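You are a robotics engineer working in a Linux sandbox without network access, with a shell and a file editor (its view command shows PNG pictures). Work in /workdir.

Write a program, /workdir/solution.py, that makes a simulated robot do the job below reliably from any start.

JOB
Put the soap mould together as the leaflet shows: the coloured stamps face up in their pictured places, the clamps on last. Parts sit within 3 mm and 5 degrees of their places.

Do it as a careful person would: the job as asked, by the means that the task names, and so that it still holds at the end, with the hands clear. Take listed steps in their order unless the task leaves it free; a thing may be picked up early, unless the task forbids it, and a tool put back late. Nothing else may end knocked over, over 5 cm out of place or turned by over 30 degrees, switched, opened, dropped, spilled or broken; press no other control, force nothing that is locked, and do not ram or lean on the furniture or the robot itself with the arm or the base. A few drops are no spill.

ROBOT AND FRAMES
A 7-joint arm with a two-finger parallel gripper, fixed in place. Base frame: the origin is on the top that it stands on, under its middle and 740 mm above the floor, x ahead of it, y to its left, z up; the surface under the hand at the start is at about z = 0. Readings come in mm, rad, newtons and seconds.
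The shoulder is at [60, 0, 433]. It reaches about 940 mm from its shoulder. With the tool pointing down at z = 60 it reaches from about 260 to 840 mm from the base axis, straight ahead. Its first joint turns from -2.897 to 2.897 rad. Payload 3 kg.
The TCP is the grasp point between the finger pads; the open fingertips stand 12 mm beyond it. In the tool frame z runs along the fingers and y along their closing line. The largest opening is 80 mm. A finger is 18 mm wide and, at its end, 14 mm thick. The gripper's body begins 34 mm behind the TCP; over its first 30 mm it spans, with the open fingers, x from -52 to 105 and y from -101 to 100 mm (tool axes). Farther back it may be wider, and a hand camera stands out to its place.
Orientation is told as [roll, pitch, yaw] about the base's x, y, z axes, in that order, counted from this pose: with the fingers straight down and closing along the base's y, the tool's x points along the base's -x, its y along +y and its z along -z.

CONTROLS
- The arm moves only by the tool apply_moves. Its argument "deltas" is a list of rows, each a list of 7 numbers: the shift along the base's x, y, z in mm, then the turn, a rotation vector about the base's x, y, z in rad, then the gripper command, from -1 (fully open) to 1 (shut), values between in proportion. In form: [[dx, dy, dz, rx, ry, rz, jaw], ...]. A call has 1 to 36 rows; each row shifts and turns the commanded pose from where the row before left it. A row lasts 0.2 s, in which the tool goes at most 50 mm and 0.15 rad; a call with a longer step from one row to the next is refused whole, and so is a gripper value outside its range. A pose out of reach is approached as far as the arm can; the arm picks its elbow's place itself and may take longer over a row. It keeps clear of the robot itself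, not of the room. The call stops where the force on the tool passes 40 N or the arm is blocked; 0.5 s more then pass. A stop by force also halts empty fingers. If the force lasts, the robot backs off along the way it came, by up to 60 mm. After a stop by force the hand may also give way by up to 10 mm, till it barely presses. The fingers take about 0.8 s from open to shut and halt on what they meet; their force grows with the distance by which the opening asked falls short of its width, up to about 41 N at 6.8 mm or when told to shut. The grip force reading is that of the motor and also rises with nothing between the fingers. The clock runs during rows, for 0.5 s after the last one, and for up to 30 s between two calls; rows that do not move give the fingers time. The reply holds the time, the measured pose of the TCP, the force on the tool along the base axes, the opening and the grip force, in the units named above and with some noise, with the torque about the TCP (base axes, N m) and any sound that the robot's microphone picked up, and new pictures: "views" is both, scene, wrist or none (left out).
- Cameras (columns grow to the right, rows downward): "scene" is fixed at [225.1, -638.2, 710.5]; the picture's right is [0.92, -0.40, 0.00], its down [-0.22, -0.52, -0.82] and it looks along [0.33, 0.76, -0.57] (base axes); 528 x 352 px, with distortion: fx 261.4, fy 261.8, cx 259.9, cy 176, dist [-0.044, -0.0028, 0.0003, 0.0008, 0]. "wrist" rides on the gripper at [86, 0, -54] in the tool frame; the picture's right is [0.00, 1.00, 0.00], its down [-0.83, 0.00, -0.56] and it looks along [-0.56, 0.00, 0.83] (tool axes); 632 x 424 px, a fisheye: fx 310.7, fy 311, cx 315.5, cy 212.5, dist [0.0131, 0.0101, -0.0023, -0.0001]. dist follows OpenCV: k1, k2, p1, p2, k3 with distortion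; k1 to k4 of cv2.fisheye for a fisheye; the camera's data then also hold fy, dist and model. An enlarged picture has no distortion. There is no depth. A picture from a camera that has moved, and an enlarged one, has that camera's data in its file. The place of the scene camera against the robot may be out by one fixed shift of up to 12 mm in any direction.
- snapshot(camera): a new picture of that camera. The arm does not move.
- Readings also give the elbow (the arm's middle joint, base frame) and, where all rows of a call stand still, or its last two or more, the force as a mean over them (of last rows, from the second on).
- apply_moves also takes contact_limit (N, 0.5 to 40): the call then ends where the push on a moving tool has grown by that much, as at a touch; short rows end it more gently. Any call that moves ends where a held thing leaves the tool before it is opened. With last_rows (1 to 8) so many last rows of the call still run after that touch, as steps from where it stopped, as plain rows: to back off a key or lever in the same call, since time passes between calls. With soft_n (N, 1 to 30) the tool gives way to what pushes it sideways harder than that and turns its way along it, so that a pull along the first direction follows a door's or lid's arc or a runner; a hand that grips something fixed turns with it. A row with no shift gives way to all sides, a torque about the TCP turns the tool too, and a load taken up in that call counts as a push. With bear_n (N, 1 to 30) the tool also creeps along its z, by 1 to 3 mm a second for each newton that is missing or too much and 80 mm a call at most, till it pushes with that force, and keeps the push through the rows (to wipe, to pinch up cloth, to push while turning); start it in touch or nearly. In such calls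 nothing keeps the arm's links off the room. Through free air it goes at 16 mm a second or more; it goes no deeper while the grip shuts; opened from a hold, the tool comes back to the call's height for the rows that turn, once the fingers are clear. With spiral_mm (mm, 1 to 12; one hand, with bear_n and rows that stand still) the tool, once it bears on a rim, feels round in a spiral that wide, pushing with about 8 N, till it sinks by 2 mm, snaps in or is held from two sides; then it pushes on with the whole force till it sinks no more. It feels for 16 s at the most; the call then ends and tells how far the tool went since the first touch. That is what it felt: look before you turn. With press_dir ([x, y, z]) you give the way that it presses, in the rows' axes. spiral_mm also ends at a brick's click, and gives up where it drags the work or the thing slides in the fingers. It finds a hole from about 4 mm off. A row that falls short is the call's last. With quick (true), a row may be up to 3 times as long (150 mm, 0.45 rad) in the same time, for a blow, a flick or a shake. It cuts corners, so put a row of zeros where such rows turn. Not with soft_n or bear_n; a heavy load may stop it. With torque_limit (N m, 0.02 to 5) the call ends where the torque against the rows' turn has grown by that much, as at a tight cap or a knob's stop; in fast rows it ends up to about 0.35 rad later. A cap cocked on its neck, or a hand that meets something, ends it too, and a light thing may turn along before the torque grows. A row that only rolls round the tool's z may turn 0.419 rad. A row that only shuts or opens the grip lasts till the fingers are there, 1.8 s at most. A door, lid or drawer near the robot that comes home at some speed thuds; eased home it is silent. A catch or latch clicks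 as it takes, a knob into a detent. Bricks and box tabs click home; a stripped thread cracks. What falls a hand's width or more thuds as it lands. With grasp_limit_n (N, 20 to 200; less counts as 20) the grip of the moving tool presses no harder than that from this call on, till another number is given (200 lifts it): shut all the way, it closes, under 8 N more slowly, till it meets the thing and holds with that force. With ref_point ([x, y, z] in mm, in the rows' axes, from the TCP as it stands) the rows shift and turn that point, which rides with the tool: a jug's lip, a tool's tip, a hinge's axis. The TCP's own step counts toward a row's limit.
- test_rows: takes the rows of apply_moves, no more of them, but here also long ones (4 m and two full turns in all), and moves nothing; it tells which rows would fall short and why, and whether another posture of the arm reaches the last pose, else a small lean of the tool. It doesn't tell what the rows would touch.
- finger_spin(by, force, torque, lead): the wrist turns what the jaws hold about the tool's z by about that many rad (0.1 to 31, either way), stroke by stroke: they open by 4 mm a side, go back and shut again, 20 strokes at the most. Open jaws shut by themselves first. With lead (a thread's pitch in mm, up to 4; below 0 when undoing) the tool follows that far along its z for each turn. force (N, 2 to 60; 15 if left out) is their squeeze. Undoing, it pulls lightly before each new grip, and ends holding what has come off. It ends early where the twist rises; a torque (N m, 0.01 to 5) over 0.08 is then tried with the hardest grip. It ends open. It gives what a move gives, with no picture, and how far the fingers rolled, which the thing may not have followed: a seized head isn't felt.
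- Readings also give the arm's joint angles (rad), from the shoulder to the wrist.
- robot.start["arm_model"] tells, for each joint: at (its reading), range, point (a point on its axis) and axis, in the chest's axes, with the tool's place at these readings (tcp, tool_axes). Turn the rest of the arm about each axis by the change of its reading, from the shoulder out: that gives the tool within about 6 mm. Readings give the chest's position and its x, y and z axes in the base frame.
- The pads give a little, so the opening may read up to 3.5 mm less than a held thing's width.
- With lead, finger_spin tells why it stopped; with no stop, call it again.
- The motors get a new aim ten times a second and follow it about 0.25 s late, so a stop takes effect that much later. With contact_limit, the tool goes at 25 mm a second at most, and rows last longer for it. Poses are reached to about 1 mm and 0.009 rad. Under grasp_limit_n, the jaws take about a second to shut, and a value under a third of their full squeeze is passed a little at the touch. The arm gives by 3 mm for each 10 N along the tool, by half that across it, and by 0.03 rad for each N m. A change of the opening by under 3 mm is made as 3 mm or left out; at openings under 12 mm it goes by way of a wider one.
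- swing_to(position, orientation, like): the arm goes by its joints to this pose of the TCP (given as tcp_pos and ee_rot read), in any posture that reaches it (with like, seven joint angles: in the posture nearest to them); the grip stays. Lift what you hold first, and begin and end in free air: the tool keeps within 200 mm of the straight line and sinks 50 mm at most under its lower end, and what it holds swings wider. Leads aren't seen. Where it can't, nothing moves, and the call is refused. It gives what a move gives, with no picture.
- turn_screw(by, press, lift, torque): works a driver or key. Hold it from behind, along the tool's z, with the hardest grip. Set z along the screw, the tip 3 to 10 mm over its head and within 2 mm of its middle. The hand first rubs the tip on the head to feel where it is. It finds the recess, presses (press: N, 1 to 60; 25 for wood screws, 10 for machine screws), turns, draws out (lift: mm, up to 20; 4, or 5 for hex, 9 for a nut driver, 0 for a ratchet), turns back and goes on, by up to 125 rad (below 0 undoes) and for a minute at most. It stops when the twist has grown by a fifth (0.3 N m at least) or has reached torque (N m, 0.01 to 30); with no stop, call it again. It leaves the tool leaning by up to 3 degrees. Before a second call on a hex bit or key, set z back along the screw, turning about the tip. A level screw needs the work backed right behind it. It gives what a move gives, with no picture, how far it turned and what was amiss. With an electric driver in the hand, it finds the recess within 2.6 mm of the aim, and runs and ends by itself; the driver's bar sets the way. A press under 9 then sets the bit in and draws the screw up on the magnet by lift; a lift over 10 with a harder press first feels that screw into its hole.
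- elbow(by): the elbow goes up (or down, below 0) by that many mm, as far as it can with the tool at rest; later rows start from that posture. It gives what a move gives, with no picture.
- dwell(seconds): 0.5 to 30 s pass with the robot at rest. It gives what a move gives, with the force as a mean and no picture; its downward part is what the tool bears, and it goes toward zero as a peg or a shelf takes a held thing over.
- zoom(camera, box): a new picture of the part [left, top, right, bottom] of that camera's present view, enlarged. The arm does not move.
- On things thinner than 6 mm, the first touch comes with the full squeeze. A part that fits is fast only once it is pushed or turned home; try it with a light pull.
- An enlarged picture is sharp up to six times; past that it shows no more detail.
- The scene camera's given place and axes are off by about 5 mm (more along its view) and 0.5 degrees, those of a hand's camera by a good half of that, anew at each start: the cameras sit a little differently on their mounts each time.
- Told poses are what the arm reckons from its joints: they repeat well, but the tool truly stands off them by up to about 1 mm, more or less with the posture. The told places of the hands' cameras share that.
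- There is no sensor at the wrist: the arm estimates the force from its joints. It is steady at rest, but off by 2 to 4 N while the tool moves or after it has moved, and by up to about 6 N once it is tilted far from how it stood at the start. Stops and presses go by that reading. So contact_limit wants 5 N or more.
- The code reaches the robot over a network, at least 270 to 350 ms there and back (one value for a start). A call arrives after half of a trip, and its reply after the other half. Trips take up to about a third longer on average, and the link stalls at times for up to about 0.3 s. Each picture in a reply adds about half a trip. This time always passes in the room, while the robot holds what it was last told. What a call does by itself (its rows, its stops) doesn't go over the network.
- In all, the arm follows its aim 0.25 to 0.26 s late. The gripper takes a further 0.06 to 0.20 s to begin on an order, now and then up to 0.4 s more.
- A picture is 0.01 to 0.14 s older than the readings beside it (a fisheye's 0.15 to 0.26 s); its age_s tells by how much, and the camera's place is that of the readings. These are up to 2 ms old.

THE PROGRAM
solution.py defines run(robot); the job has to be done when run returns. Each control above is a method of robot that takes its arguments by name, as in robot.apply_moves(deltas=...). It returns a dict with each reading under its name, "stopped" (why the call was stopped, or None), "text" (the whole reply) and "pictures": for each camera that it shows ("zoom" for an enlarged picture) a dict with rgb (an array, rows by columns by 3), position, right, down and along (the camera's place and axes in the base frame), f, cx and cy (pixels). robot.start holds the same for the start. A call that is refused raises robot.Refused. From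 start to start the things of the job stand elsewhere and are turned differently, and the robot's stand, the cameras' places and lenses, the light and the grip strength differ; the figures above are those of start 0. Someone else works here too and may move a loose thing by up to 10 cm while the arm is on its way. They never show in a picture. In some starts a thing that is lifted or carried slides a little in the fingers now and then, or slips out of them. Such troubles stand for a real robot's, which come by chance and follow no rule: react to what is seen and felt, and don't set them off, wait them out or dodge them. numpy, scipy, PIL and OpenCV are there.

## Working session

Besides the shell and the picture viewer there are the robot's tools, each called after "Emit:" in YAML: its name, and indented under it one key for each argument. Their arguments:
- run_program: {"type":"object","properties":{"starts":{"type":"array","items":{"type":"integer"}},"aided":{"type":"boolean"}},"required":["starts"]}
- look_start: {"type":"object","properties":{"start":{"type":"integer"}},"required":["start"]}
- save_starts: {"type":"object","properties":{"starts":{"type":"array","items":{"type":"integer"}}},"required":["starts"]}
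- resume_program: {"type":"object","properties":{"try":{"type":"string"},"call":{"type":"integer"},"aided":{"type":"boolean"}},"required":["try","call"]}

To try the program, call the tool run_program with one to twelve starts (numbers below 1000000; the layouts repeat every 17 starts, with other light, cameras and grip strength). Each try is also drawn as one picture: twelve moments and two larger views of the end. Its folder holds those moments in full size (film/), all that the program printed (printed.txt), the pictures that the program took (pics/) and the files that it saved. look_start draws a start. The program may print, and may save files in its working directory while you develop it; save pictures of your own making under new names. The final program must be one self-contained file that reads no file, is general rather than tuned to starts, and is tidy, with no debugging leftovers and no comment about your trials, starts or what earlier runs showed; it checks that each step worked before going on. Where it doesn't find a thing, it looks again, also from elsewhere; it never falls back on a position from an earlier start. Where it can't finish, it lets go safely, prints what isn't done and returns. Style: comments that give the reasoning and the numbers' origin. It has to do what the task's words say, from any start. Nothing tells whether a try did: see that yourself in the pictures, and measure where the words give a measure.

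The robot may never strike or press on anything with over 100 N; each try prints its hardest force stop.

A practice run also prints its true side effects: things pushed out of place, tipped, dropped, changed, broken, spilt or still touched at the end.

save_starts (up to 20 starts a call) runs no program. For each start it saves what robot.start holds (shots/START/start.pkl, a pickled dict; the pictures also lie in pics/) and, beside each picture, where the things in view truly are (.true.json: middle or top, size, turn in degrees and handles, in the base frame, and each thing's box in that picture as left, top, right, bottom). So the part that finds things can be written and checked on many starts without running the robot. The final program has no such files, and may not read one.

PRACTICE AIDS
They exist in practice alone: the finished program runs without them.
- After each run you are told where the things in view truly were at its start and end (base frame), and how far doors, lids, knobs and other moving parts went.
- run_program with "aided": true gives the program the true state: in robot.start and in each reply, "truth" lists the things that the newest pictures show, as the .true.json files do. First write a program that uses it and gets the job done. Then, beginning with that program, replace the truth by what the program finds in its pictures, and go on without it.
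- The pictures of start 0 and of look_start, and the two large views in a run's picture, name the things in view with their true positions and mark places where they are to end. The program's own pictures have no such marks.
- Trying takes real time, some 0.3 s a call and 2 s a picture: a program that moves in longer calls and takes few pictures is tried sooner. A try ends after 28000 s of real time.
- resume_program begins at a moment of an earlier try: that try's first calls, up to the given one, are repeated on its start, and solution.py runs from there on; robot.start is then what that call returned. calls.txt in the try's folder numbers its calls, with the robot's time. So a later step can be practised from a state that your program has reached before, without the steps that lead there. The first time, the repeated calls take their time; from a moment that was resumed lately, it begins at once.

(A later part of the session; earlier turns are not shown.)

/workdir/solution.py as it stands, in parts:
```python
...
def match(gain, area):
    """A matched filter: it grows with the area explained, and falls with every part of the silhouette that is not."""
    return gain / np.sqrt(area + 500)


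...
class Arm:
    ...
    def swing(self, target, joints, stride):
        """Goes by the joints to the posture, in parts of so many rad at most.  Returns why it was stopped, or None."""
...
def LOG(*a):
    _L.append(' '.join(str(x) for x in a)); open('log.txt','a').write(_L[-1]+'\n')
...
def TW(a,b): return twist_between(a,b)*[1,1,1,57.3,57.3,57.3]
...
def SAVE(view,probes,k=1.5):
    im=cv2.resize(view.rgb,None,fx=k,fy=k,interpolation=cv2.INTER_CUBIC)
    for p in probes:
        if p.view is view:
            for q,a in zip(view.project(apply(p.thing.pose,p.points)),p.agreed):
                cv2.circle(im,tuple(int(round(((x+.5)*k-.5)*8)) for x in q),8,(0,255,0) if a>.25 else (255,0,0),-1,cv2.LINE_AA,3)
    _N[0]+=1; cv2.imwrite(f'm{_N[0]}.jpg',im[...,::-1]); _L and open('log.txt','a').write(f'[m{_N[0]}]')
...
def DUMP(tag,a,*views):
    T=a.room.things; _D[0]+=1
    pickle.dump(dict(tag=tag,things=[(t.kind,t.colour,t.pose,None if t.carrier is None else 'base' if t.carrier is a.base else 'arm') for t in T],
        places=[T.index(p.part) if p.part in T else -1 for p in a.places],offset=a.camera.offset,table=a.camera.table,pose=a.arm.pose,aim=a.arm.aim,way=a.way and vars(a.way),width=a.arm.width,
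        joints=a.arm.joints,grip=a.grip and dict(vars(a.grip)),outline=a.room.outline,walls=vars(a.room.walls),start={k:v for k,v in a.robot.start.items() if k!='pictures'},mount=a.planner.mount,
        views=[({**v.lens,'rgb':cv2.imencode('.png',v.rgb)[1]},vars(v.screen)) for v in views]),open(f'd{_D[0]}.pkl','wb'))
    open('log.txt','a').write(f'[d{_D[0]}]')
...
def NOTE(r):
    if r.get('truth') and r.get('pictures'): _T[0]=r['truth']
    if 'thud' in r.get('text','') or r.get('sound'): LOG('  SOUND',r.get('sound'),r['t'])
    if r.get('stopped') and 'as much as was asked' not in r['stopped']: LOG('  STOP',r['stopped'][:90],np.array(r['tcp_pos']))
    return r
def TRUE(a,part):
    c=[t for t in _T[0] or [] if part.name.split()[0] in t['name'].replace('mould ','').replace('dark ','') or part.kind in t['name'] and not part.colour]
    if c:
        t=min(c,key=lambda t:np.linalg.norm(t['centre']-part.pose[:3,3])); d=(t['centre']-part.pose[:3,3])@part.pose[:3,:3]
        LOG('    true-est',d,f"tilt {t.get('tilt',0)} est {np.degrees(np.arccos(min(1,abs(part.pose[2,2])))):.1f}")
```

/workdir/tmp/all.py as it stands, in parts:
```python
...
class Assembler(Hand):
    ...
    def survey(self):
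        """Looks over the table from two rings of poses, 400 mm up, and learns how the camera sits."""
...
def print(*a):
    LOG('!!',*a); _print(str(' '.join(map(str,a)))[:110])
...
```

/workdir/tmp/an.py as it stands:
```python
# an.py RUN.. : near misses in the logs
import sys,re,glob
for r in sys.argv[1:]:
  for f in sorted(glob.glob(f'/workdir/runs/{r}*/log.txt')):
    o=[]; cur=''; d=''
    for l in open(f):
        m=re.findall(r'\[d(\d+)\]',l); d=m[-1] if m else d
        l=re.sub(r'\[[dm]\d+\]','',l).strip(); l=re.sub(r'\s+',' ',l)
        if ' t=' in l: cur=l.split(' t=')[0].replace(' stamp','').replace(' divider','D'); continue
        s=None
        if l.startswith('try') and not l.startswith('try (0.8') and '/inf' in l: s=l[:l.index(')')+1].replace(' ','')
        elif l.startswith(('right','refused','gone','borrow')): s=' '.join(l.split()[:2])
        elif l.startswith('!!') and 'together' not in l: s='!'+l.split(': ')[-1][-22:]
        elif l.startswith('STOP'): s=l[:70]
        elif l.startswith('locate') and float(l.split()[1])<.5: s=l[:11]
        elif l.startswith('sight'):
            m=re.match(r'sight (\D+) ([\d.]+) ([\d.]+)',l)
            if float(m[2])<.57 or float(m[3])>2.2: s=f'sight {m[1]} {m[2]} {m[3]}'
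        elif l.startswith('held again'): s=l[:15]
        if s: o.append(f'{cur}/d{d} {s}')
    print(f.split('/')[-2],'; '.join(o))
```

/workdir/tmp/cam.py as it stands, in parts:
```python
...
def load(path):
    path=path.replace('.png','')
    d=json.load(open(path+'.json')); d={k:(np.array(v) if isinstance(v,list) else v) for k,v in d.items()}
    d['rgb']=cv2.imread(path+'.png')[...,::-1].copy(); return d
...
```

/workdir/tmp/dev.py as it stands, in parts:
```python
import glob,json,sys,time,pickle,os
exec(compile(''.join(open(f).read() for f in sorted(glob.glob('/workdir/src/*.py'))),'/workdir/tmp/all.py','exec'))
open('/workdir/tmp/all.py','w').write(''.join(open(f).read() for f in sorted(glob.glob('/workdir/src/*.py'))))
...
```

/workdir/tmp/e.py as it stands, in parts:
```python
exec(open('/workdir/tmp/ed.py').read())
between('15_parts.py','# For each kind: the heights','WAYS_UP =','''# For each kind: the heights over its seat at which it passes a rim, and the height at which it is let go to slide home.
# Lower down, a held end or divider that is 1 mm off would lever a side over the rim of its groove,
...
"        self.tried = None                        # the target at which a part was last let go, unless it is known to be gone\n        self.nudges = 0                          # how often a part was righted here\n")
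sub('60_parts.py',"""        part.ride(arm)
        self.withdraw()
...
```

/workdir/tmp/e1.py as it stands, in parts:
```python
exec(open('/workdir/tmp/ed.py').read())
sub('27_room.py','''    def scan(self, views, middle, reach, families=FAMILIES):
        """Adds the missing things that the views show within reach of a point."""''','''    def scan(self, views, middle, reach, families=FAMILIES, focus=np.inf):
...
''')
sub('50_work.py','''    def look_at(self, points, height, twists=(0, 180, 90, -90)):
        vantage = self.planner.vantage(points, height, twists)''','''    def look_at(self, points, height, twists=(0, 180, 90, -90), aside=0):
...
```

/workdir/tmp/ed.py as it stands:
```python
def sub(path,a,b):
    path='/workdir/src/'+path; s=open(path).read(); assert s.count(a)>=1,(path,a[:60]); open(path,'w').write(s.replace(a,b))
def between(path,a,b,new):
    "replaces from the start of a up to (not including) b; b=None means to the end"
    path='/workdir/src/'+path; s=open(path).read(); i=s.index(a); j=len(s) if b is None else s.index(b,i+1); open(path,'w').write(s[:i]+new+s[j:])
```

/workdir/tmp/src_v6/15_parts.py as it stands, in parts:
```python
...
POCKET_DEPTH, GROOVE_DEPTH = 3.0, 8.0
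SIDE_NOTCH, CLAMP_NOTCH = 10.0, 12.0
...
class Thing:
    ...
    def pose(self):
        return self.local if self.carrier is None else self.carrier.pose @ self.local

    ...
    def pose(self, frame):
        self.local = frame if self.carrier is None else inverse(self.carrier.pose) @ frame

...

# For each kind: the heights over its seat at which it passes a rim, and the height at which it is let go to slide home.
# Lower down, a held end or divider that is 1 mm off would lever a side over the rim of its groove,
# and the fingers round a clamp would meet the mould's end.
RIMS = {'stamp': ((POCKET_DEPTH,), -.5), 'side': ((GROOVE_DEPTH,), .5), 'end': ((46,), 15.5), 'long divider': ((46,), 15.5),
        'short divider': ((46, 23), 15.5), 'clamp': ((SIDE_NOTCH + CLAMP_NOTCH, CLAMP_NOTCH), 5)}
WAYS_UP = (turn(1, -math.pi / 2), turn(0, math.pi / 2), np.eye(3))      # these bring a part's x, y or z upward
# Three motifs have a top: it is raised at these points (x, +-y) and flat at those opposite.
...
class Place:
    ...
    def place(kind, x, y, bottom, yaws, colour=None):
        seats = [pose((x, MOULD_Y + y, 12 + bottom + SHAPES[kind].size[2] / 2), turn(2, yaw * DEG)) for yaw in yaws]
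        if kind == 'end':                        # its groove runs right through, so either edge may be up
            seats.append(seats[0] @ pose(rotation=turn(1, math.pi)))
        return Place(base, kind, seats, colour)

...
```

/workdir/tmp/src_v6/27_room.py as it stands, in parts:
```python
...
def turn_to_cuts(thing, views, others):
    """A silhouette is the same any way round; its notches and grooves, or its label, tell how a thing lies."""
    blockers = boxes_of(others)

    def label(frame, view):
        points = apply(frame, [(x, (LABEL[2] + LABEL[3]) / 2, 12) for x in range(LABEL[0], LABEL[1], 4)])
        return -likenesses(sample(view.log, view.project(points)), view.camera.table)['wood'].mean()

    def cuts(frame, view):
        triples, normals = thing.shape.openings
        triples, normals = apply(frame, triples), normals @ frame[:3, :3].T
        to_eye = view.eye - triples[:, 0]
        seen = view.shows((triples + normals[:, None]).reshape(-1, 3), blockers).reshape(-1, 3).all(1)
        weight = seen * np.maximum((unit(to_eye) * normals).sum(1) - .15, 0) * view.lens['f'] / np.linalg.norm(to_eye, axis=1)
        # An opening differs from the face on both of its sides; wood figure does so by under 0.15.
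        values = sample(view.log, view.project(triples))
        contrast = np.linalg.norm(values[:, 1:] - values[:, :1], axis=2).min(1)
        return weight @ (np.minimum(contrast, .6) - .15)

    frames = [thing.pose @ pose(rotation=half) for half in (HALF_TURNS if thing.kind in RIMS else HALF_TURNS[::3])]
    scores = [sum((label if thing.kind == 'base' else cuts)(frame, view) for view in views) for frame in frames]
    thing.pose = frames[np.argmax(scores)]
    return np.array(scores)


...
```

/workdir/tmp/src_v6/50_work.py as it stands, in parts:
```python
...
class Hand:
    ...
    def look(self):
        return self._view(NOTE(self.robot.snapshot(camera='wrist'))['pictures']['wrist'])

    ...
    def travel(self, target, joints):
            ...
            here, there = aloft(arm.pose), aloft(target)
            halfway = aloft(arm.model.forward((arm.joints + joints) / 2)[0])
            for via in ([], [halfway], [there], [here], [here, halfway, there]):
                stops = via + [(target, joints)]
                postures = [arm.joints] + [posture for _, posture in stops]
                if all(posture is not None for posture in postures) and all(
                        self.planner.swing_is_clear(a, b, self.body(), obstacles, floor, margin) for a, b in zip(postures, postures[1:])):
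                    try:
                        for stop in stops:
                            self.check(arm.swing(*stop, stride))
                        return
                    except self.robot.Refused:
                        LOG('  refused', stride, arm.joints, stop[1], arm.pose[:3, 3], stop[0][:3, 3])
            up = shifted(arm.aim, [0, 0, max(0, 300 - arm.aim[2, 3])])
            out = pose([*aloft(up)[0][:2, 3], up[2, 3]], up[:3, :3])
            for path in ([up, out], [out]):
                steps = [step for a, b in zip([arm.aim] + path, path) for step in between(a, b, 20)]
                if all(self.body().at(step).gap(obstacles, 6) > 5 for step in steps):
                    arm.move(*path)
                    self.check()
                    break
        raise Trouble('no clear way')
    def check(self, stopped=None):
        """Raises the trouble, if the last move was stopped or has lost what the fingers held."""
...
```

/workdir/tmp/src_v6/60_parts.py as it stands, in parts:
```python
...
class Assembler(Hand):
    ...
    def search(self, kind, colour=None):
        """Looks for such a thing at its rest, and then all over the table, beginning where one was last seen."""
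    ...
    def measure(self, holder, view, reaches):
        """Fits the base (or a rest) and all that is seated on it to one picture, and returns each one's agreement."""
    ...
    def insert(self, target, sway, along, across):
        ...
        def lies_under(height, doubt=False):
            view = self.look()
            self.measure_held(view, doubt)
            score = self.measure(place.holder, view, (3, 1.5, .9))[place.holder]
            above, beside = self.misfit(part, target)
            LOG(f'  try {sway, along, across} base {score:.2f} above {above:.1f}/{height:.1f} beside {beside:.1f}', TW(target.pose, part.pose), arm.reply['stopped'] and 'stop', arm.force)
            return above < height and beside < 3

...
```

```bash
cd /workdir && python3 - <<'E'
exec(open('/workdir/tmp/ed.py').read())
between('15_parts.py','''# For each kind: the heights over its seat''','''WAYS_UP''','''# For each kind: the heights over its seat at which it passes a rim, and the height at which it is let go to slide home.
# A side sticks once it is tipped by 6 degrees.  An end or divider would tip it so if it were held 1 mm off
# under 3 mm up, or if it fell askew from over 8 mm.  Under 5 mm the fingers round a clamp would meet the mould's end.
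RIMS = {'stamp': ((POCKET_DEPTH,), -.5), 'side': ((GROOVE_DEPTH,), .5), 'end': ((46,), 6), 'long divider': ((46,), 6),
        'short divider': ((46, 23), 6), 'clamp': ((SIDE_NOTCH + CLAMP_NOTCH, CLAMP_NOTCH), 5)}
''')
between('50_work.py','''                    try:
                        for stop in stops:''','''            up = shifted''','''                    with contextlib.suppress(self.robot.Refused):
                        for stop in stops:
                            self.check(arm.swing(*stop, stride))
                        return
                    LOG('  refused', stride, arm.joints, stop[1], arm.pose[:3, 3], stop[0][:3, 3])
''')
sub('27_room.py','''    thing.pose = frames[np.argmax(scores)]
    return np.array(scores)
''','''    thing.pose = frames[np.argmax(scores)]
''')
sub('60_parts.py','''            score = self.measure(place.holder, view, (3, 1.5, .9))[place.holder]
''','''            self.measure(place.holder, view, (3, 1.5, .9))
''')
sub('60_parts.py',' base {score:.2f} above',' above')
E
cat > final.py <<'E'
# builds solution.py from src/ without the debugging lines
import glob,re
text=''.join(open(f).read() for f in sorted(glob.glob('/workdir/src/*.py')) if '95_' not in f)
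text=text.replace("NOTE(self.robot.snapshot(camera='wrist'))","self.robot.snapshot(camera='wrist')")
lines=[l for l in text.split('\n') if not re.match(r'\s*(LOG|DUMP|SAVE|TRUE|NOTE)\(|\s*VERBOSE|\s*place.part or LOG',l)]
text=re.sub(r'\n{4,}','\n\n\n','\n'.join(lines))
text=re.sub(r'([^\n])\n{1,2}(# -{20,} )',r'\1\n\n\n\2',text).rstrip()+'\n'
assert not re.search(r'\b(LOG|DUMP|SAVE|TRUE|NOTE|VERBOSE|TW)\b',text)
open('/workdir/solution.py','w').write(text)
E
python3 final.py && python3 -c "import solution" && wc solution.py && (python3 -m pyflakes solution.py 2>&1 | head); cat src/00_head.py; ./build.sh
```

```text
  2370  15513 125324 solution.py
python3.13: No module named pyflakes
"""Assembles the soap mould of the leaflet.

Everything is found with the hand camera: box models of the parts are fitted
to the edges in its pictures.  Lengths are in mm, angles in rad, and a pose is
a 4x4 matrix in the robot's base frame unless its name says otherwise.
"""
import contextlib
import functools
import itertools
import math

import cv2
import numpy as np
from scipy.optimize import least_squares
from scipy.spatial.transform import Rotation

DEG = math.pi / 180
```

Emit:
run_program:
  starts: [136,137,138,140,141,142,143,144]

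```text
start 136: the program ran to its end; ended at 1164 s after 552 calls; force stops 0; side effects: none; picture: runs/043_start136/film.png
truly, at the start (base frame, mm): pink soap stamp middle [484.0, 113.0, 6.0], turned 141.0 degrees; orange soap stamp middle [264.0, 9.0, 6.0], turned 97.0 degrees; yellow soap stamp middle [331.0, -27.0, 6.0], turned -4.0 degrees; green soap stamp middle [196.0, -200.0, 6.0], turned -67.0 degrees; purple soap stamp middle [671.0, -72.0, 6.0], turned 134.0 degrees; blue soap stamp middle [378.0, -266.0, 6.0], turned -57.0 degrees; dark mould clamp middle [183.0, 459.0, 14.0], turned 78.0 degrees; dark mould clamp middle [526.0, 484.0, 14.0], turned 86.0 degrees; long divider middle [372.0, 534.0, 29.0], turned -82.0 degrees; mould side middle [419.0, 540.0, 33.0], turned -82.0 degrees; mould side middle [467.0, 547.0, 33.0], turned 98.0 degrees; short divider middle [395.0, -93.0, 29.0], turned -101.0 degrees; short divider middle [436.0, -100.0, 29.0], turned -101.0 degrees; mould end middle [478.0, -108.0, 29.0], turned -101.0 degrees; mould end middle [519.0, -116.0, 29.0], turned -101.0 degrees; slotted rest middle [457.0, -104.0, 10.0], turned -101.0 degrees
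truly, at the end (base frame, mm): pink soap stamp middle [326.0, 256.0, 26.0], turned 90.0 degrees; orange soap stamp middle [326.0, 200.0, 26.0], turned 90.0 degrees; yellow soap stamp middle [326.0, 144.0, 26.0], turned -90.0 degrees; green soap stamp middle [250.0, 256.0, 26.0], turned -90.0 degrees; purple soap stamp middle [250.0, 200.0, 26.0], turned -90.0 degrees; blue soap stamp middle [250.0, 144.0, 26.0], turned 90.0 degrees; dark mould clamp middle [288.0, 309.0, 62.0], turned -180.0 degrees; dark mould clamp middle [287.0, 91.0, 62.0], turned 0.0 degrees; long divider middle [287.0, 200.0, 47.0], turned -90.0 degrees; mould side middle [208.0, 200.0, 43.0], turned -90.0 degrees; mould side middle [368.0, 201.0, 43.0], turned 90.0 degrees; short divider middle [287.0, 172.0, 47.0], turned -180.0 degrees; short divider middle [287.0, 228.0, 47.0], turned 0.0 degrees; mould end middle [288.0, 288.0, 47.0], turned 180.0 degrees; mould end middle [287.0, 112.0, 47.0], turned 0.0 degrees; soap mould base middle [284.0, 200.0, 12.0], turned -90.0 degrees
The mould is together.

start 137: the program ran to its end; ended at 1372 s after 688 calls; force stops 0; side effects: none; picture: runs/043_start137/film.png
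truly, at the start (base frame, mm): pink soap stamp middle [335.0, 84.0, 6.0], turned 74.0 degrees; orange soap stamp middle [303.0, 143.0, 6.0], turned -88.0 degrees; yellow soap stamp middle [357.0, 209.0, 6.0], turned -176.0 degrees; green soap stamp middle [455.0, -45.0, 6.0], turned 92.0 degrees; purple soap stamp middle [582.0, 17.0, 6.0], turned 147.0 degrees; blue soap stamp middle [221.0, -32.0, 6.0], turned 38.0 degrees; dark mould clamp middle [102.0, 721.0, 14.0], turned -113.0 degrees; dark mould clamp middle [324.0, 718.0, 20.0], turned -83.0 degrees; long divider middle [371.0, 724.0, 29.0], turned -83.0 degrees; mould side middle [419.0, 730.0, 33.0], turned -83.0 degrees; mould side middle [466.0, 736.0, 33.0], turned 97.0 degrees; short divider middle [416.0, 127.0, 29.0], turned -93.0 degrees; short divider middle [458.0, 125.0, 29.0], turned -93.0 degrees; mould end middle [477.0, 330.0, 23.0], turned 117.0 degrees; mould end middle [661.0, 84.0, 23.0], turned -104.0 degrees; soap mould base middle [284.0, 400.0, 12.0], turned -90.0 degrees
truly, at the end (base frame, mm): pink soap stamp middle [325.0, 456.0, 26.0], turned -90.0 degrees; orange soap stamp middle [326.0, 401.0, 26.0], turned 90.0 degrees; yellow soap stamp middle [325.0, 345.0, 26.0], turned -90.0 degrees; green soap stamp middle [250.0, 456.0, 26.0], turned -90.0 degrees; purple soap stamp middle [250.0, 401.0, 26.0], turned -90.0 degrees; blue soap stamp middle [250.0, 344.0, 26.0], turned -90.0 degrees; dark mould clamp middle [288.0, 510.0, 62.0], turned 0.0 degrees; dark mould clamp middle [287.0, 292.0, 62.0], turned -180.0 degrees; long divider middle [287.0, 400.0, 47.0], turned -90.0 degrees; mould side middle [207.0, 400.0, 43.0], turned -90.0 degrees; mould side middle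 [368.0, 401.0, 43.0], turned 90.0 degrees; short divider middle [287.0, 428.0, 47.0], turned 0.0 degrees; short divider middle [287.0, 372.0, 47.0], turned 0.0 degrees; mould end middle [287.0, 312.0, 47.0], turned 0.0 degrees; mould end middle [287.0, 488.0, 47.0], turned -180.0 degrees; soap mould base middle [284.0, 400.0, 12.0], turned -90.0 degrees
yellow stamp: the yellow stamp slipped out
yellow stamp: the yellow stamp slipped out
blue stamp: the blue stamp is not under the hand
blue stamp: the blue stamp is not where it was
end: the end slipped out
clamp: the clamp slipped out
The mould is together.

start 138: the program ran to its end; ended at 1161 s after 581 calls; force stops 0; side effects: none; picture: runs/043_start138/film.png
truly, at the start (base frame, mm): pink soap stamp middle [544.0, -109.0, 6.0], turned 136.0 degrees; orange soap stamp middle [213.0, 45.0, 6.0], turned -164.0 degrees; yellow soap stamp middle [251.0, -49.0, 6.0], turned -2.0 degrees; green soap stamp middle [280.0, -192.0, 6.0], turned 48.0 degrees; purple soap stamp middle [259.0, -367.0, 6.0], turned -166.0 degrees; blue soap stamp middle [197.0, -147.0, 6.0], turned -147.0 degrees; dark mould clamp middle [648.0, 232.0, 20.0], turned -144.0 degrees; dark mould clamp middle [676.0, 193.0, 20.0], turned -144.0 degrees; long divider middle [705.0, 155.0, 29.0], turned -144.0 degrees; mould side middle [733.0, 116.0, 33.0], turned -144.0 degrees; mould side middle [762.0, 78.0, 33.0], turned 36.0 degrees; short divider middle [329.0, -237.0, 29.0], turned -135.0 degrees; short divider middle [359.0, -267.0, 29.0], turned -135.0 degrees; mould end middle [398.0, -154.0, 23.0], turned -41.0 degrees; mould end middle [472.0, -436.0, 23.0], turned -31.0 degrees; soap mould base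 middle [449.0, 46.0, 12.0], turned -135.0 degrees
truly, at the end (base frame, mm): pink soap stamp middle [517.0, 57.0, 26.0], turned 45.0 degrees; orange soap stamp middle [478.0, 17.0, 26.0], turned -135.0 degrees; yellow soap stamp middle [438.0, -22.0, 26.0], turned -135.0 degrees; green soap stamp middle [464.0, 111.0, 26.0], turned -135.0 degrees; purple soap stamp middle [424.0, 71.0, 26.0], turned -135.0 degrees; blue soap stamp middle [385.0, 32.0, 26.0], turned -135.0 degrees; dark mould clamp middle [528.0, 121.0, 62.0], turned -45.0 degrees; dark mould clamp middle [373.0, -33.0, 62.0], turned -45.0 degrees; long divider middle [451.0, 44.0, 47.0], turned -135.0 degrees; mould side middle [394.0, 100.0, 43.0], turned -135.0 degrees; mould side middle [507.0, -12.0, 43.0], turned 45.0 degrees; short divider middle [431.0, 24.0, 47.0], turned -45.0 degrees; short divider middle [471.0, 64.0, 47.0], turned -45.0 degrees; mould end middle [389.0, -18.0, 47.0], turned -45.0 degrees; mould end middle [513.0, 106.0, 47.0], turned 135.0 degrees; soap mould base middle [449.0, 46.0, 12.0], turned -135.0 degrees
pink stamp: the pink stamp is not under the hand
pink stamp: the pink stamp is not where it was
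long divider: the long divider is not where it was
The mould is together.

start 140: the program ran to its end; ended at 1152 s after 578 calls; force stops 0; side effects: none; picture: runs/043_start140/film.png
truly, at the start (base frame, mm): pink soap stamp middle [458.0, 260.0, 6.0], turned 46.0 degrees; orange soap stamp middle [464.0, 468.0, 6.0], turned -120.0 degrees; yellow soap stamp middle [362.0, -15.0, 6.0], turned -82.0 degrees; green soap stamp middle [207.0, 156.0, 6.0], turned -95.0 degrees; purple soap stamp middle [292.0, 157.0, 6.0], turned 55.0 degrees; blue soap stamp middle [199.0, 96.0, 6.0], turned -94.0 degrees; dark mould clamp middle [216.0, 766.0, 14.0], turned 109.0 degrees; dark mould clamp middle [350.0, 690.0, 20.0], turned -87.0 degrees; long divider middle [398.0, 692.0, 29.0], turned -87.0 degrees; mould side middle [446.0, 695.0, 33.0], turned -87.0 degrees; mould side middle [494.0, 697.0, 33.0], turned 93.0 degrees; short divider middle [374.0, 113.0, 29.0], turned -86.0 degrees; short divider middle [416.0, 116.0, 29.0], turned -86.0 degrees; mould end middle [632.0, 33.0, 23.0], turned 95.0 degrees; mould end middle [500.0, 122.0, 29.0], turned -86.0 degrees; leaflet middle [634.0, 403.0, 133.0], turned -93.0 degrees
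truly, at the end (base frame, mm): pink soap stamp middle [326.0, 456.0, 26.0], turned -90.0 degrees; orange soap stamp middle [326.0, 400.0, 26.0], turned 90.0 degrees; yellow soap stamp middle [326.0, 344.0, 26.0], turned -90.0 degrees; green soap stamp middle [250.0, 456.0, 26.0], turned -90.0 degrees; purple soap stamp middle [250.0, 400.0, 26.0], turned -90.0 degrees; blue soap stamp middle [250.0, 344.0, 26.0], turned 90.0 degrees; dark mould clamp middle [288.0, 292.0, 62.0], turned -180.0 degrees; dark mould clamp middle [288.0, 509.0, 62.0], turned 0.0 degrees; long divider middle [288.0, 400.0, 47.0], turned -90.0 degrees; mould side middle [208.0, 400.0, 43.0], turned -90.0 degrees; mould side middle [368.0, 401.0, 43.0], turned 90.0 degrees; short divider middle [288.0, 428.0, 47.0], turned 0.0 degrees; short divider middle [288.0, 372.0, 47.0], turned 0.0 degrees; mould end middle [288.0, 488.0, 47.0], turned -180.0 degrees; mould end middle [288.0, 312.0, 47.0], turned 0.0 degrees; soap mould base middle [285.0, 400.0, 12.0], turned -90.0 degrees
The mould is together.

start 141: the program ran to its end; ended at 1193 s after 582 calls; force stops 0; side effects: none; picture: runs/043_start141/film.png
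truly, at the start (base frame, mm): pink soap stamp middle [265.0, -424.0, 6.0], turned 17.0 degrees; orange soap stamp middle [238.0, -209.0, 6.0], turned 148.0 degrees; yellow soap stamp middle [173.0, -264.0, 6.0], turned -128.0 degrees; green soap stamp middle [19.0, -277.0, 6.0], turned -66.0 degrees; purple soap stamp middle [199.0, -74.0, 6.0], turned -129.0 degrees; blue soap stamp middle [158.0, -132.0, 6.0], turned -112.0 degrees; dark mould clamp middle [467.0, 374.0, 14.0], turned 94.0 degrees; dark mould clamp middle [527.0, -164.0, 14.0], turned -118.0 degrees; long divider middle [666.0, 191.0, 29.0], turned -108.0 degrees; mould side middle [712.0, 176.0, 33.0], turned -108.0 degrees; mould side middle [757.0, 162.0, 33.0], turned 72.0 degrees; short divider middle [294.0, -272.0, 29.0], turned -135.0 degrees; short divider middle [323.0, -302.0, 29.0], turned -135.0 degrees; mould end middle [353.0, -332.0, 29.0], turned -135.0 degrees; mould end middle [465.0, -466.0, 23.0], turned -155.0 degrees; soap mould base middle [413.0, 11.0, 12.0], turned -135.0 degrees
truly, at the end (base frame, mm): pink soap stamp middle [482.0, 21.0, 26.0], turned 45.0 degrees; orange soap stamp middle [443.0, -18.0, 26.0], turned -135.0 degrees; yellow soap stamp middle [403.0, -58.0, 26.0], turned -135.0 degrees; green soap stamp middle [428.0, 75.0, 26.0], turned -134.0 degrees; purple soap stamp middle [388.0, 35.0, 26.0], turned -135.0 degrees; blue soap stamp middle [349.0, -4.0, 26.0], turned 45.0 degrees; dark mould clamp middle [492.0, 85.0, 62.0], turned 135.0 degrees; dark mould clamp middle [338.0, -68.0, 62.0], turned -45.0 degrees; long divider middle [415.0, 9.0, 47.0], turned -135.0 degrees; mould side middle [359.0, 65.0, 43.0], turned -135.0 degrees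; mould side middle [472.0, -48.0, 43.0], turned 45.0 degrees; short divider middle [395.0, -11.0, 47.0], turned -45.0 degrees; short divider middle [435.0, 28.0, 47.0], turned -45.0 degrees; mould end middle [353.0, -53.0, 47.0], turned -45.0 degrees; mould end middle [477.0, 71.0, 47.0], turned 135.0 degrees; soap mould base middle [413.0, 11.0, 12.0], turned -135.0 degrees
blue stamp: the blue stamp is not under the hand
The mould is together.

start 142: the program ran to its end; ended at 1149 s after 571 calls; force stops 0; side effects: none; picture: runs/043_start142/film.png
truly, at the start (base frame, mm): pink soap stamp middle [586.0, 86.0, 6.0], turned -14.0 degrees; orange soap stamp middle [204.0, 147.0, 6.0], turned -80.0 degrees; yellow soap stamp middle [240.0, 28.0, 6.0], turned 83.0 degrees; green soap stamp middle [263.0, -116.0, 6.0], turned 132.0 degrees; purple soap stamp middle [255.0, 89.0, 6.0], turned -86.0 degrees; blue soap stamp middle [386.0, 205.0, 6.0], turned -23.0 degrees; dark mould clamp middle [73.0, 585.0, 14.0], turned -31.0 degrees; dark mould clamp middle [445.0, 610.0, 14.0], turned 101.0 degrees; long divider middle [266.0, 656.0, 29.0], turned -74.0 degrees; mould side middle [312.0, 669.0, 33.0], turned -74.0 degrees; mould side middle [358.0, 682.0, 33.0], turned 106.0 degrees; short divider middle [352.0, 61.0, 29.0], turned -92.0 degrees; short divider middle [394.0, 59.0, 29.0], turned -92.0 degrees; mould end middle [450.0, 272.0, 23.0], turned 94.0 degrees; mould end middle [478.0, 56.0, 29.0], turned -92.0 degrees; slotted rest middle [415.0, 59.0, 10.0], turned -92.0 degrees
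truly, at the end (base frame, mm): pink soap stamp middle [276.0, 406.0, 26.0], turned -90.0 degrees; orange soap stamp middle [276.0, 350.0, 26.0], turned -90.0 degrees; yellow soap stamp middle [276.0, 294.0, 26.0], turned -90.0 degrees; green soap stamp middle [200.0, 406.0, 26.0], turned -90.0 degrees; purple soap stamp middle [200.0, 350.0, 26.0], turned -90.0 degrees; blue soap stamp middle [200.0, 294.0, 26.0], turned 90.0 degrees; dark mould clamp middle [238.0, 459.0, 62.0], turned 0.0 degrees; dark mould clamp middle [237.0, 241.0, 62.0], turned 0.0 degrees; long divider middle [237.0, 351.0, 47.0], turned -90.0 degrees; mould side middle [158.0, 350.0, 43.0], turned -90.0 degrees; mould side middle [318.0, 350.0, 43.0], turned 90.0 degrees; short divider middle [238.0, 322.0, 47.0], turned -180.0 degrees; short divider middle [238.0, 378.0, 47.0], turned 0.0 degrees; mould end middle [238.0, 262.0, 47.0], turned 0.0 degrees; mould end middle [238.0, 438.0, 47.0], turned 180.0 degrees; soap mould base middle [234.0, 350.0, 12.0], turned -90.0 degrees
The mould is together.

start 143: the program ran to its end; ended at 1099 s after 567 calls; force stops 0; side effects: none; picture: runs/043_start143/film.png
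truly, at the start (base frame, mm): pink soap stamp middle [479.0, -84.0, 6.0], turned -18.0 degrees; orange soap stamp middle [212.0, -21.0, 6.0], turned -129.0 degrees; yellow soap stamp middle [68.0, -163.0, 6.0], turned -56.0 degrees; green soap stamp middle [230.0, -346.0, 6.0], turned -6.0 degrees; purple soap stamp middle [558.0, -51.0, 6.0], turned 59.0 degrees; blue soap stamp middle [181.0, -71.0, 6.0], turned -134.0 degrees; dark mould clamp middle [440.0, 329.0, 14.0], turned 57.0 degrees; dark mould clamp middle [654.0, 281.0, 20.0], turned -150.0 degrees; long divider middle [678.0, 239.0, 29.0], turned -150.0 degrees; mould side middle [702.0, 198.0, 33.0], turned -150.0 degrees; mould side middle [725.0, 156.0, 33.0], turned 30.0 degrees; short divider middle [307.0, -169.0, 29.0], turned -132.0 degrees; short divider middle [338.0, -197.0, 29.0], turned -132.0 degrees; mould end middle [369.0, -226.0, 29.0], turned -132.0 degrees; mould end middle [481.0, -351.0, 23.0], turned -14.0 degrees; slotted rest middle [353.0, -211.0, 10.0], turned -132.0 degrees
truly, at the end (base frame, mm): pink soap stamp middle [482.0, 92.0, 26.0], turned -135.0 degrees; orange soap stamp middle [443.0, 53.0, 26.0], turned -135.0 degrees; yellow soap stamp middle [403.0, 13.0, 26.0], turned -135.0 degrees; green soap stamp middle [428.0, 146.0, 26.0], turned -135.0 degrees; purple soap stamp middle [389.0, 106.0, 26.0], turned -135.0 degrees; blue soap stamp middle [349.0, 67.0, 26.0], turned -135.0 degrees; dark mould clamp middle [492.0, 156.0, 62.0], turned -45.0 degrees; dark mould clamp middle [338.0, 2.0, 62.0], turned -45.0 degrees; long divider middle [416.0, 79.0, 47.0], turned 45.0 degrees; mould side middle [359.0, 136.0, 43.0], turned -135.0 degrees; mould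 side middle [472.0, 23.0, 43.0], turned 45.0 degrees; short divider middle [396.0, 59.0, 47.0], turned -45.0 degrees; short divider middle [435.0, 99.0, 47.0], turned -45.0 degrees; mould end middle [353.0, 17.0, 47.0], turned -45.0 degrees; mould end middle [478.0, 141.0, 47.0], turned 135.0 degrees; soap mould base middle [413.0, 82.0, 12.0], turned -135.0 degrees
yellow stamp: the yellow stamp is not under the hand
yellow stamp: the yellow stamp is not where it was
The mould is together.

start 144: the program ran to its end; ended at 1218 s after 581 calls; force stops 0; side effects: none; picture: runs/043_start144/film.png
truly, at the start (base frame, mm): pink soap stamp middle [176.0, -506.0, 6.0], turned 72.0 degrees; orange soap stamp middle [437.0, -212.0, 6.0], turned -55.0 degrees; yellow soap stamp middle [135.0, -216.0, 6.0], turned -146.0 degrees; green soap stamp middle [23.0, -290.0, 6.0], turned 88.0 degrees; purple soap stamp middle [379.0, -300.0, 6.0], turned -19.0 degrees; blue soap stamp middle [246.0, -236.0, 6.0], turned 40.0 degrees; dark mould clamp middle [507.0, 327.0, 14.0], turned 9.0 degrees; dark mould clamp middle [623.0, 189.0, 19.0], turned 57.0 degrees; long divider middle [631.0, 113.0, 29.0], turned -122.0 degrees; mould side middle [671.0, 87.0, 33.0], turned -122.0 degrees; mould side middle [712.0, 61.0, 33.0], turned 58.0 degrees; short divider middle [223.0, -343.0, 29.0], turned -135.0 degrees; short divider middle [253.0, -373.0, 29.0], turned -135.0 degrees; mould end middle [410.0, -529.0, 23.0], turned -111.0 degrees; mould end middle [312.0, -432.0, 29.0], turned -135.0 degrees; soap mould base middle [343.0, -60.0, 12.0], turned -135.0 degrees
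truly, at the end (base frame, mm): pink soap stamp middle [411.0, -49.0, 26.0], turned -135.0 degrees; orange soap stamp middle [372.0, -89.0, 26.0], turned -135.0 degrees; yellow soap stamp middle [332.0, -129.0, 26.0], turned -135.0 degrees; green soap stamp middle [357.0, 4.0, 26.0], turned -135.0 degrees; purple soap stamp middle [318.0, -35.0, 26.0], turned -135.0 degrees; blue soap stamp middle [279.0, -75.0, 26.0], turned 45.0 degrees; dark mould clamp middle [268.0, -139.0, 62.0], turned 135.0 degrees; dark mould clamp middle [422.0, 15.0, 62.0], turned 135.0 degrees; long divider middle [345.0, -62.0, 47.0], turned -135.0 degrees; mould side middle [288.0, -6.0, 43.0], turned -135.0 degrees; mould side middle [401.0, -119.0, 43.0], turned 45.0 degrees; short divider middle [364.0, -42.0, 47.0], turned 135.0 degrees; short divider middle [325.0, -81.0, 47.0], turned 135.0 degrees; mould end middle [282.0, -124.0, 47.0], turned 135.0 degrees; mould end middle [407.0, 1.0, 47.0], turned 135.0 degrees; soap mould base middle [343.0, -60.0, 12.0], turned -135.0 degrees
The mould is together.
```

```bash
cd /workdir; python3 tmp/an.py 043; python3 - <<'E'
import pickle,glob
for n in range(17,34):
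    tr=pickle.load(open(sorted(glob.glob(f'/workdir/runs/*_start{n}/survey.pkl'))[0],'rb'))[1]
    s={(t['name'][-7:],t.get('tilt',0),t['yaw']) for t in tr if t.get('tilt',0)>2 and 'leaflet' not in t['name']}
    if s: print(n%17,s)
E
grep -A12 "^.*end t=" runs/043_start144/log.txt | grep -E "plan|inspect" | cut -c1-140; grep -A9 "^.*end t=" runs/036_start127/log.txt | grep -E "true-est" | cut -c1-80 | head -8
```

```text
043_start136 orange/d8 gone short; purple/d31 gone end; purple/d31 gone short; purple/d31 gone short
043_start137 orange/d11 held again 0.70; orange/d12 held again 0.72; orange/d13 held again 0.72; yellow/d16 STOP stopped in row 6: the held thing left the tool; the commanded pos; yellow/d16 !llow stamp slipped out; yellow/d22 STOP stopped in row 4: the held thing left the tool; the commanded pos; yellow/d22 !llow stamp slipped out; blue/d45 held again 0.72; blue/d47 ! is not under the hand; blue/d48 !mp is not where it was; side/d73 held again 0.81; side/d73 try(1.3,0,0); end/d78 STOP stopped in row 6: the held thing left the tool; the commanded pos; end/d78 !the end slipped out; longD/d102 sight end 0.55 1.0; shortD/d119 sight side 0.56 7.6; shortD/d119 sight end 0.54 0.7; shortD/d119 right side; side/d121 sight end 0.52 1.4; side/d122 sight end 0.52 0.5; clamp/d124 STOP stopped in row 4: the held thing left the tool; the commanded pos; clamp/d124 !the clamp slipped out; clamp/d136 held again 0.69; clamp/d137 held again 0.66; clamp/d138 held again 0.66
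043_start138 pink/d2 gone long; pink/d3 ! is not under the hand; pink/d4 gone clamp; pink/d5 !mp is not where it was; side/d53 gone long; longD/d81 !er is not where it was; shortD/d93 gone short
043_start140 side/d52 held again 0.61; side/d55 held again 0.87; side/d55 try(1.3,0,0); side/d57 held again 0.83; side/d57 try(1.3,1.5,0); side/d59 held again 0.82; side/d59 try(1.3,-1.5,0); side/d61 held again 0.83; side/d61 try(1.3,0,1.3); side/d66 held again 0.72; clamp/d121 held again 0.72
043_start141 green/d22 refused 7; blue/d37 ! is not under the hand; side/d48 gone long; side/d48 gone long; end/d62 gone short; end/d72 held again 0.68; shortD/d102 sight side 0.60 7.7; shortD/d102 right side; clamp/d118 held again 0.72
043_start142 orange/d12 held again 0.70; yellow/d16 held again 0.84; side/d49 gone long; side/d49 gone side; end/d77 sight end 0.56 1.0; clamp/d112 held again 0.72
043_start143 yellow/d21 ! is not under the hand; yellow/d22 !mp is not where it was; purple/d36 gone long; end/d66 gone short
043_start144 /d2 gone end; /d2 gone side; /d2 gone end; /d2 gone short; /d2 gone yellow; /d2 gone purple; /d2 gone blue; clamp/d111 held again 0.70; clamp/d112 held again 0.72; clamp/d114 held again 0.68
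3 {('uld end', 90, -2.0)}
8 {('d clamp', 3, 57.0)}
12 {('d clamp', 3, 43.0)}
14 {('d clamp', 3, -101.0)}
[d63]  inspect 0.64 [ 312.3 -431.6   29.4] up [0. 0. 1.] [   1.1   -0.3    0.    -0.9 -179.5    0.1]
  plan 1.3 seat [ 1.   0.  16.4] lean 10 bite 20
[d70]  inspect 0.53 [ 409.8 -528.4   23.2] up [-0.  0. -1.] [-0.  -0.5 -0.3 -0.6 -0.1  0.2]
  plan 11.5 aside [ 31.1   0.  -32. ] lean 40 bite 6
[d73]  inspect 0.72 [  19.8 -463.9   79.3] up [-1. -0.  0.] [-0.3  0.1  0.4  0.9 -0.1 -0. ]
  plan 4.9 aside [-3.   0.  17.9] lean 60 bite 20
[d76]  inspect 0.77 [  18.3 -463.1   22. ] up [ 0. -0.  1.] [-1.3  0.2 -1.  -0.5 -1.8 -0.1]
  plan 2.8 seat [10.  0. 15.] lean 2 bite 20
    true-est [ 0.8 -0.1 -0.2] tilt 0 est 0.2
    true-est [-1.2 -0.1 -0.4] tilt 0 est 0.1
    true-est [ 1.4  0.7 -0.2] tilt 0 est 0.6
    true-est [ 0.5  0.4 -0.1] tilt 0 est 0.8
```

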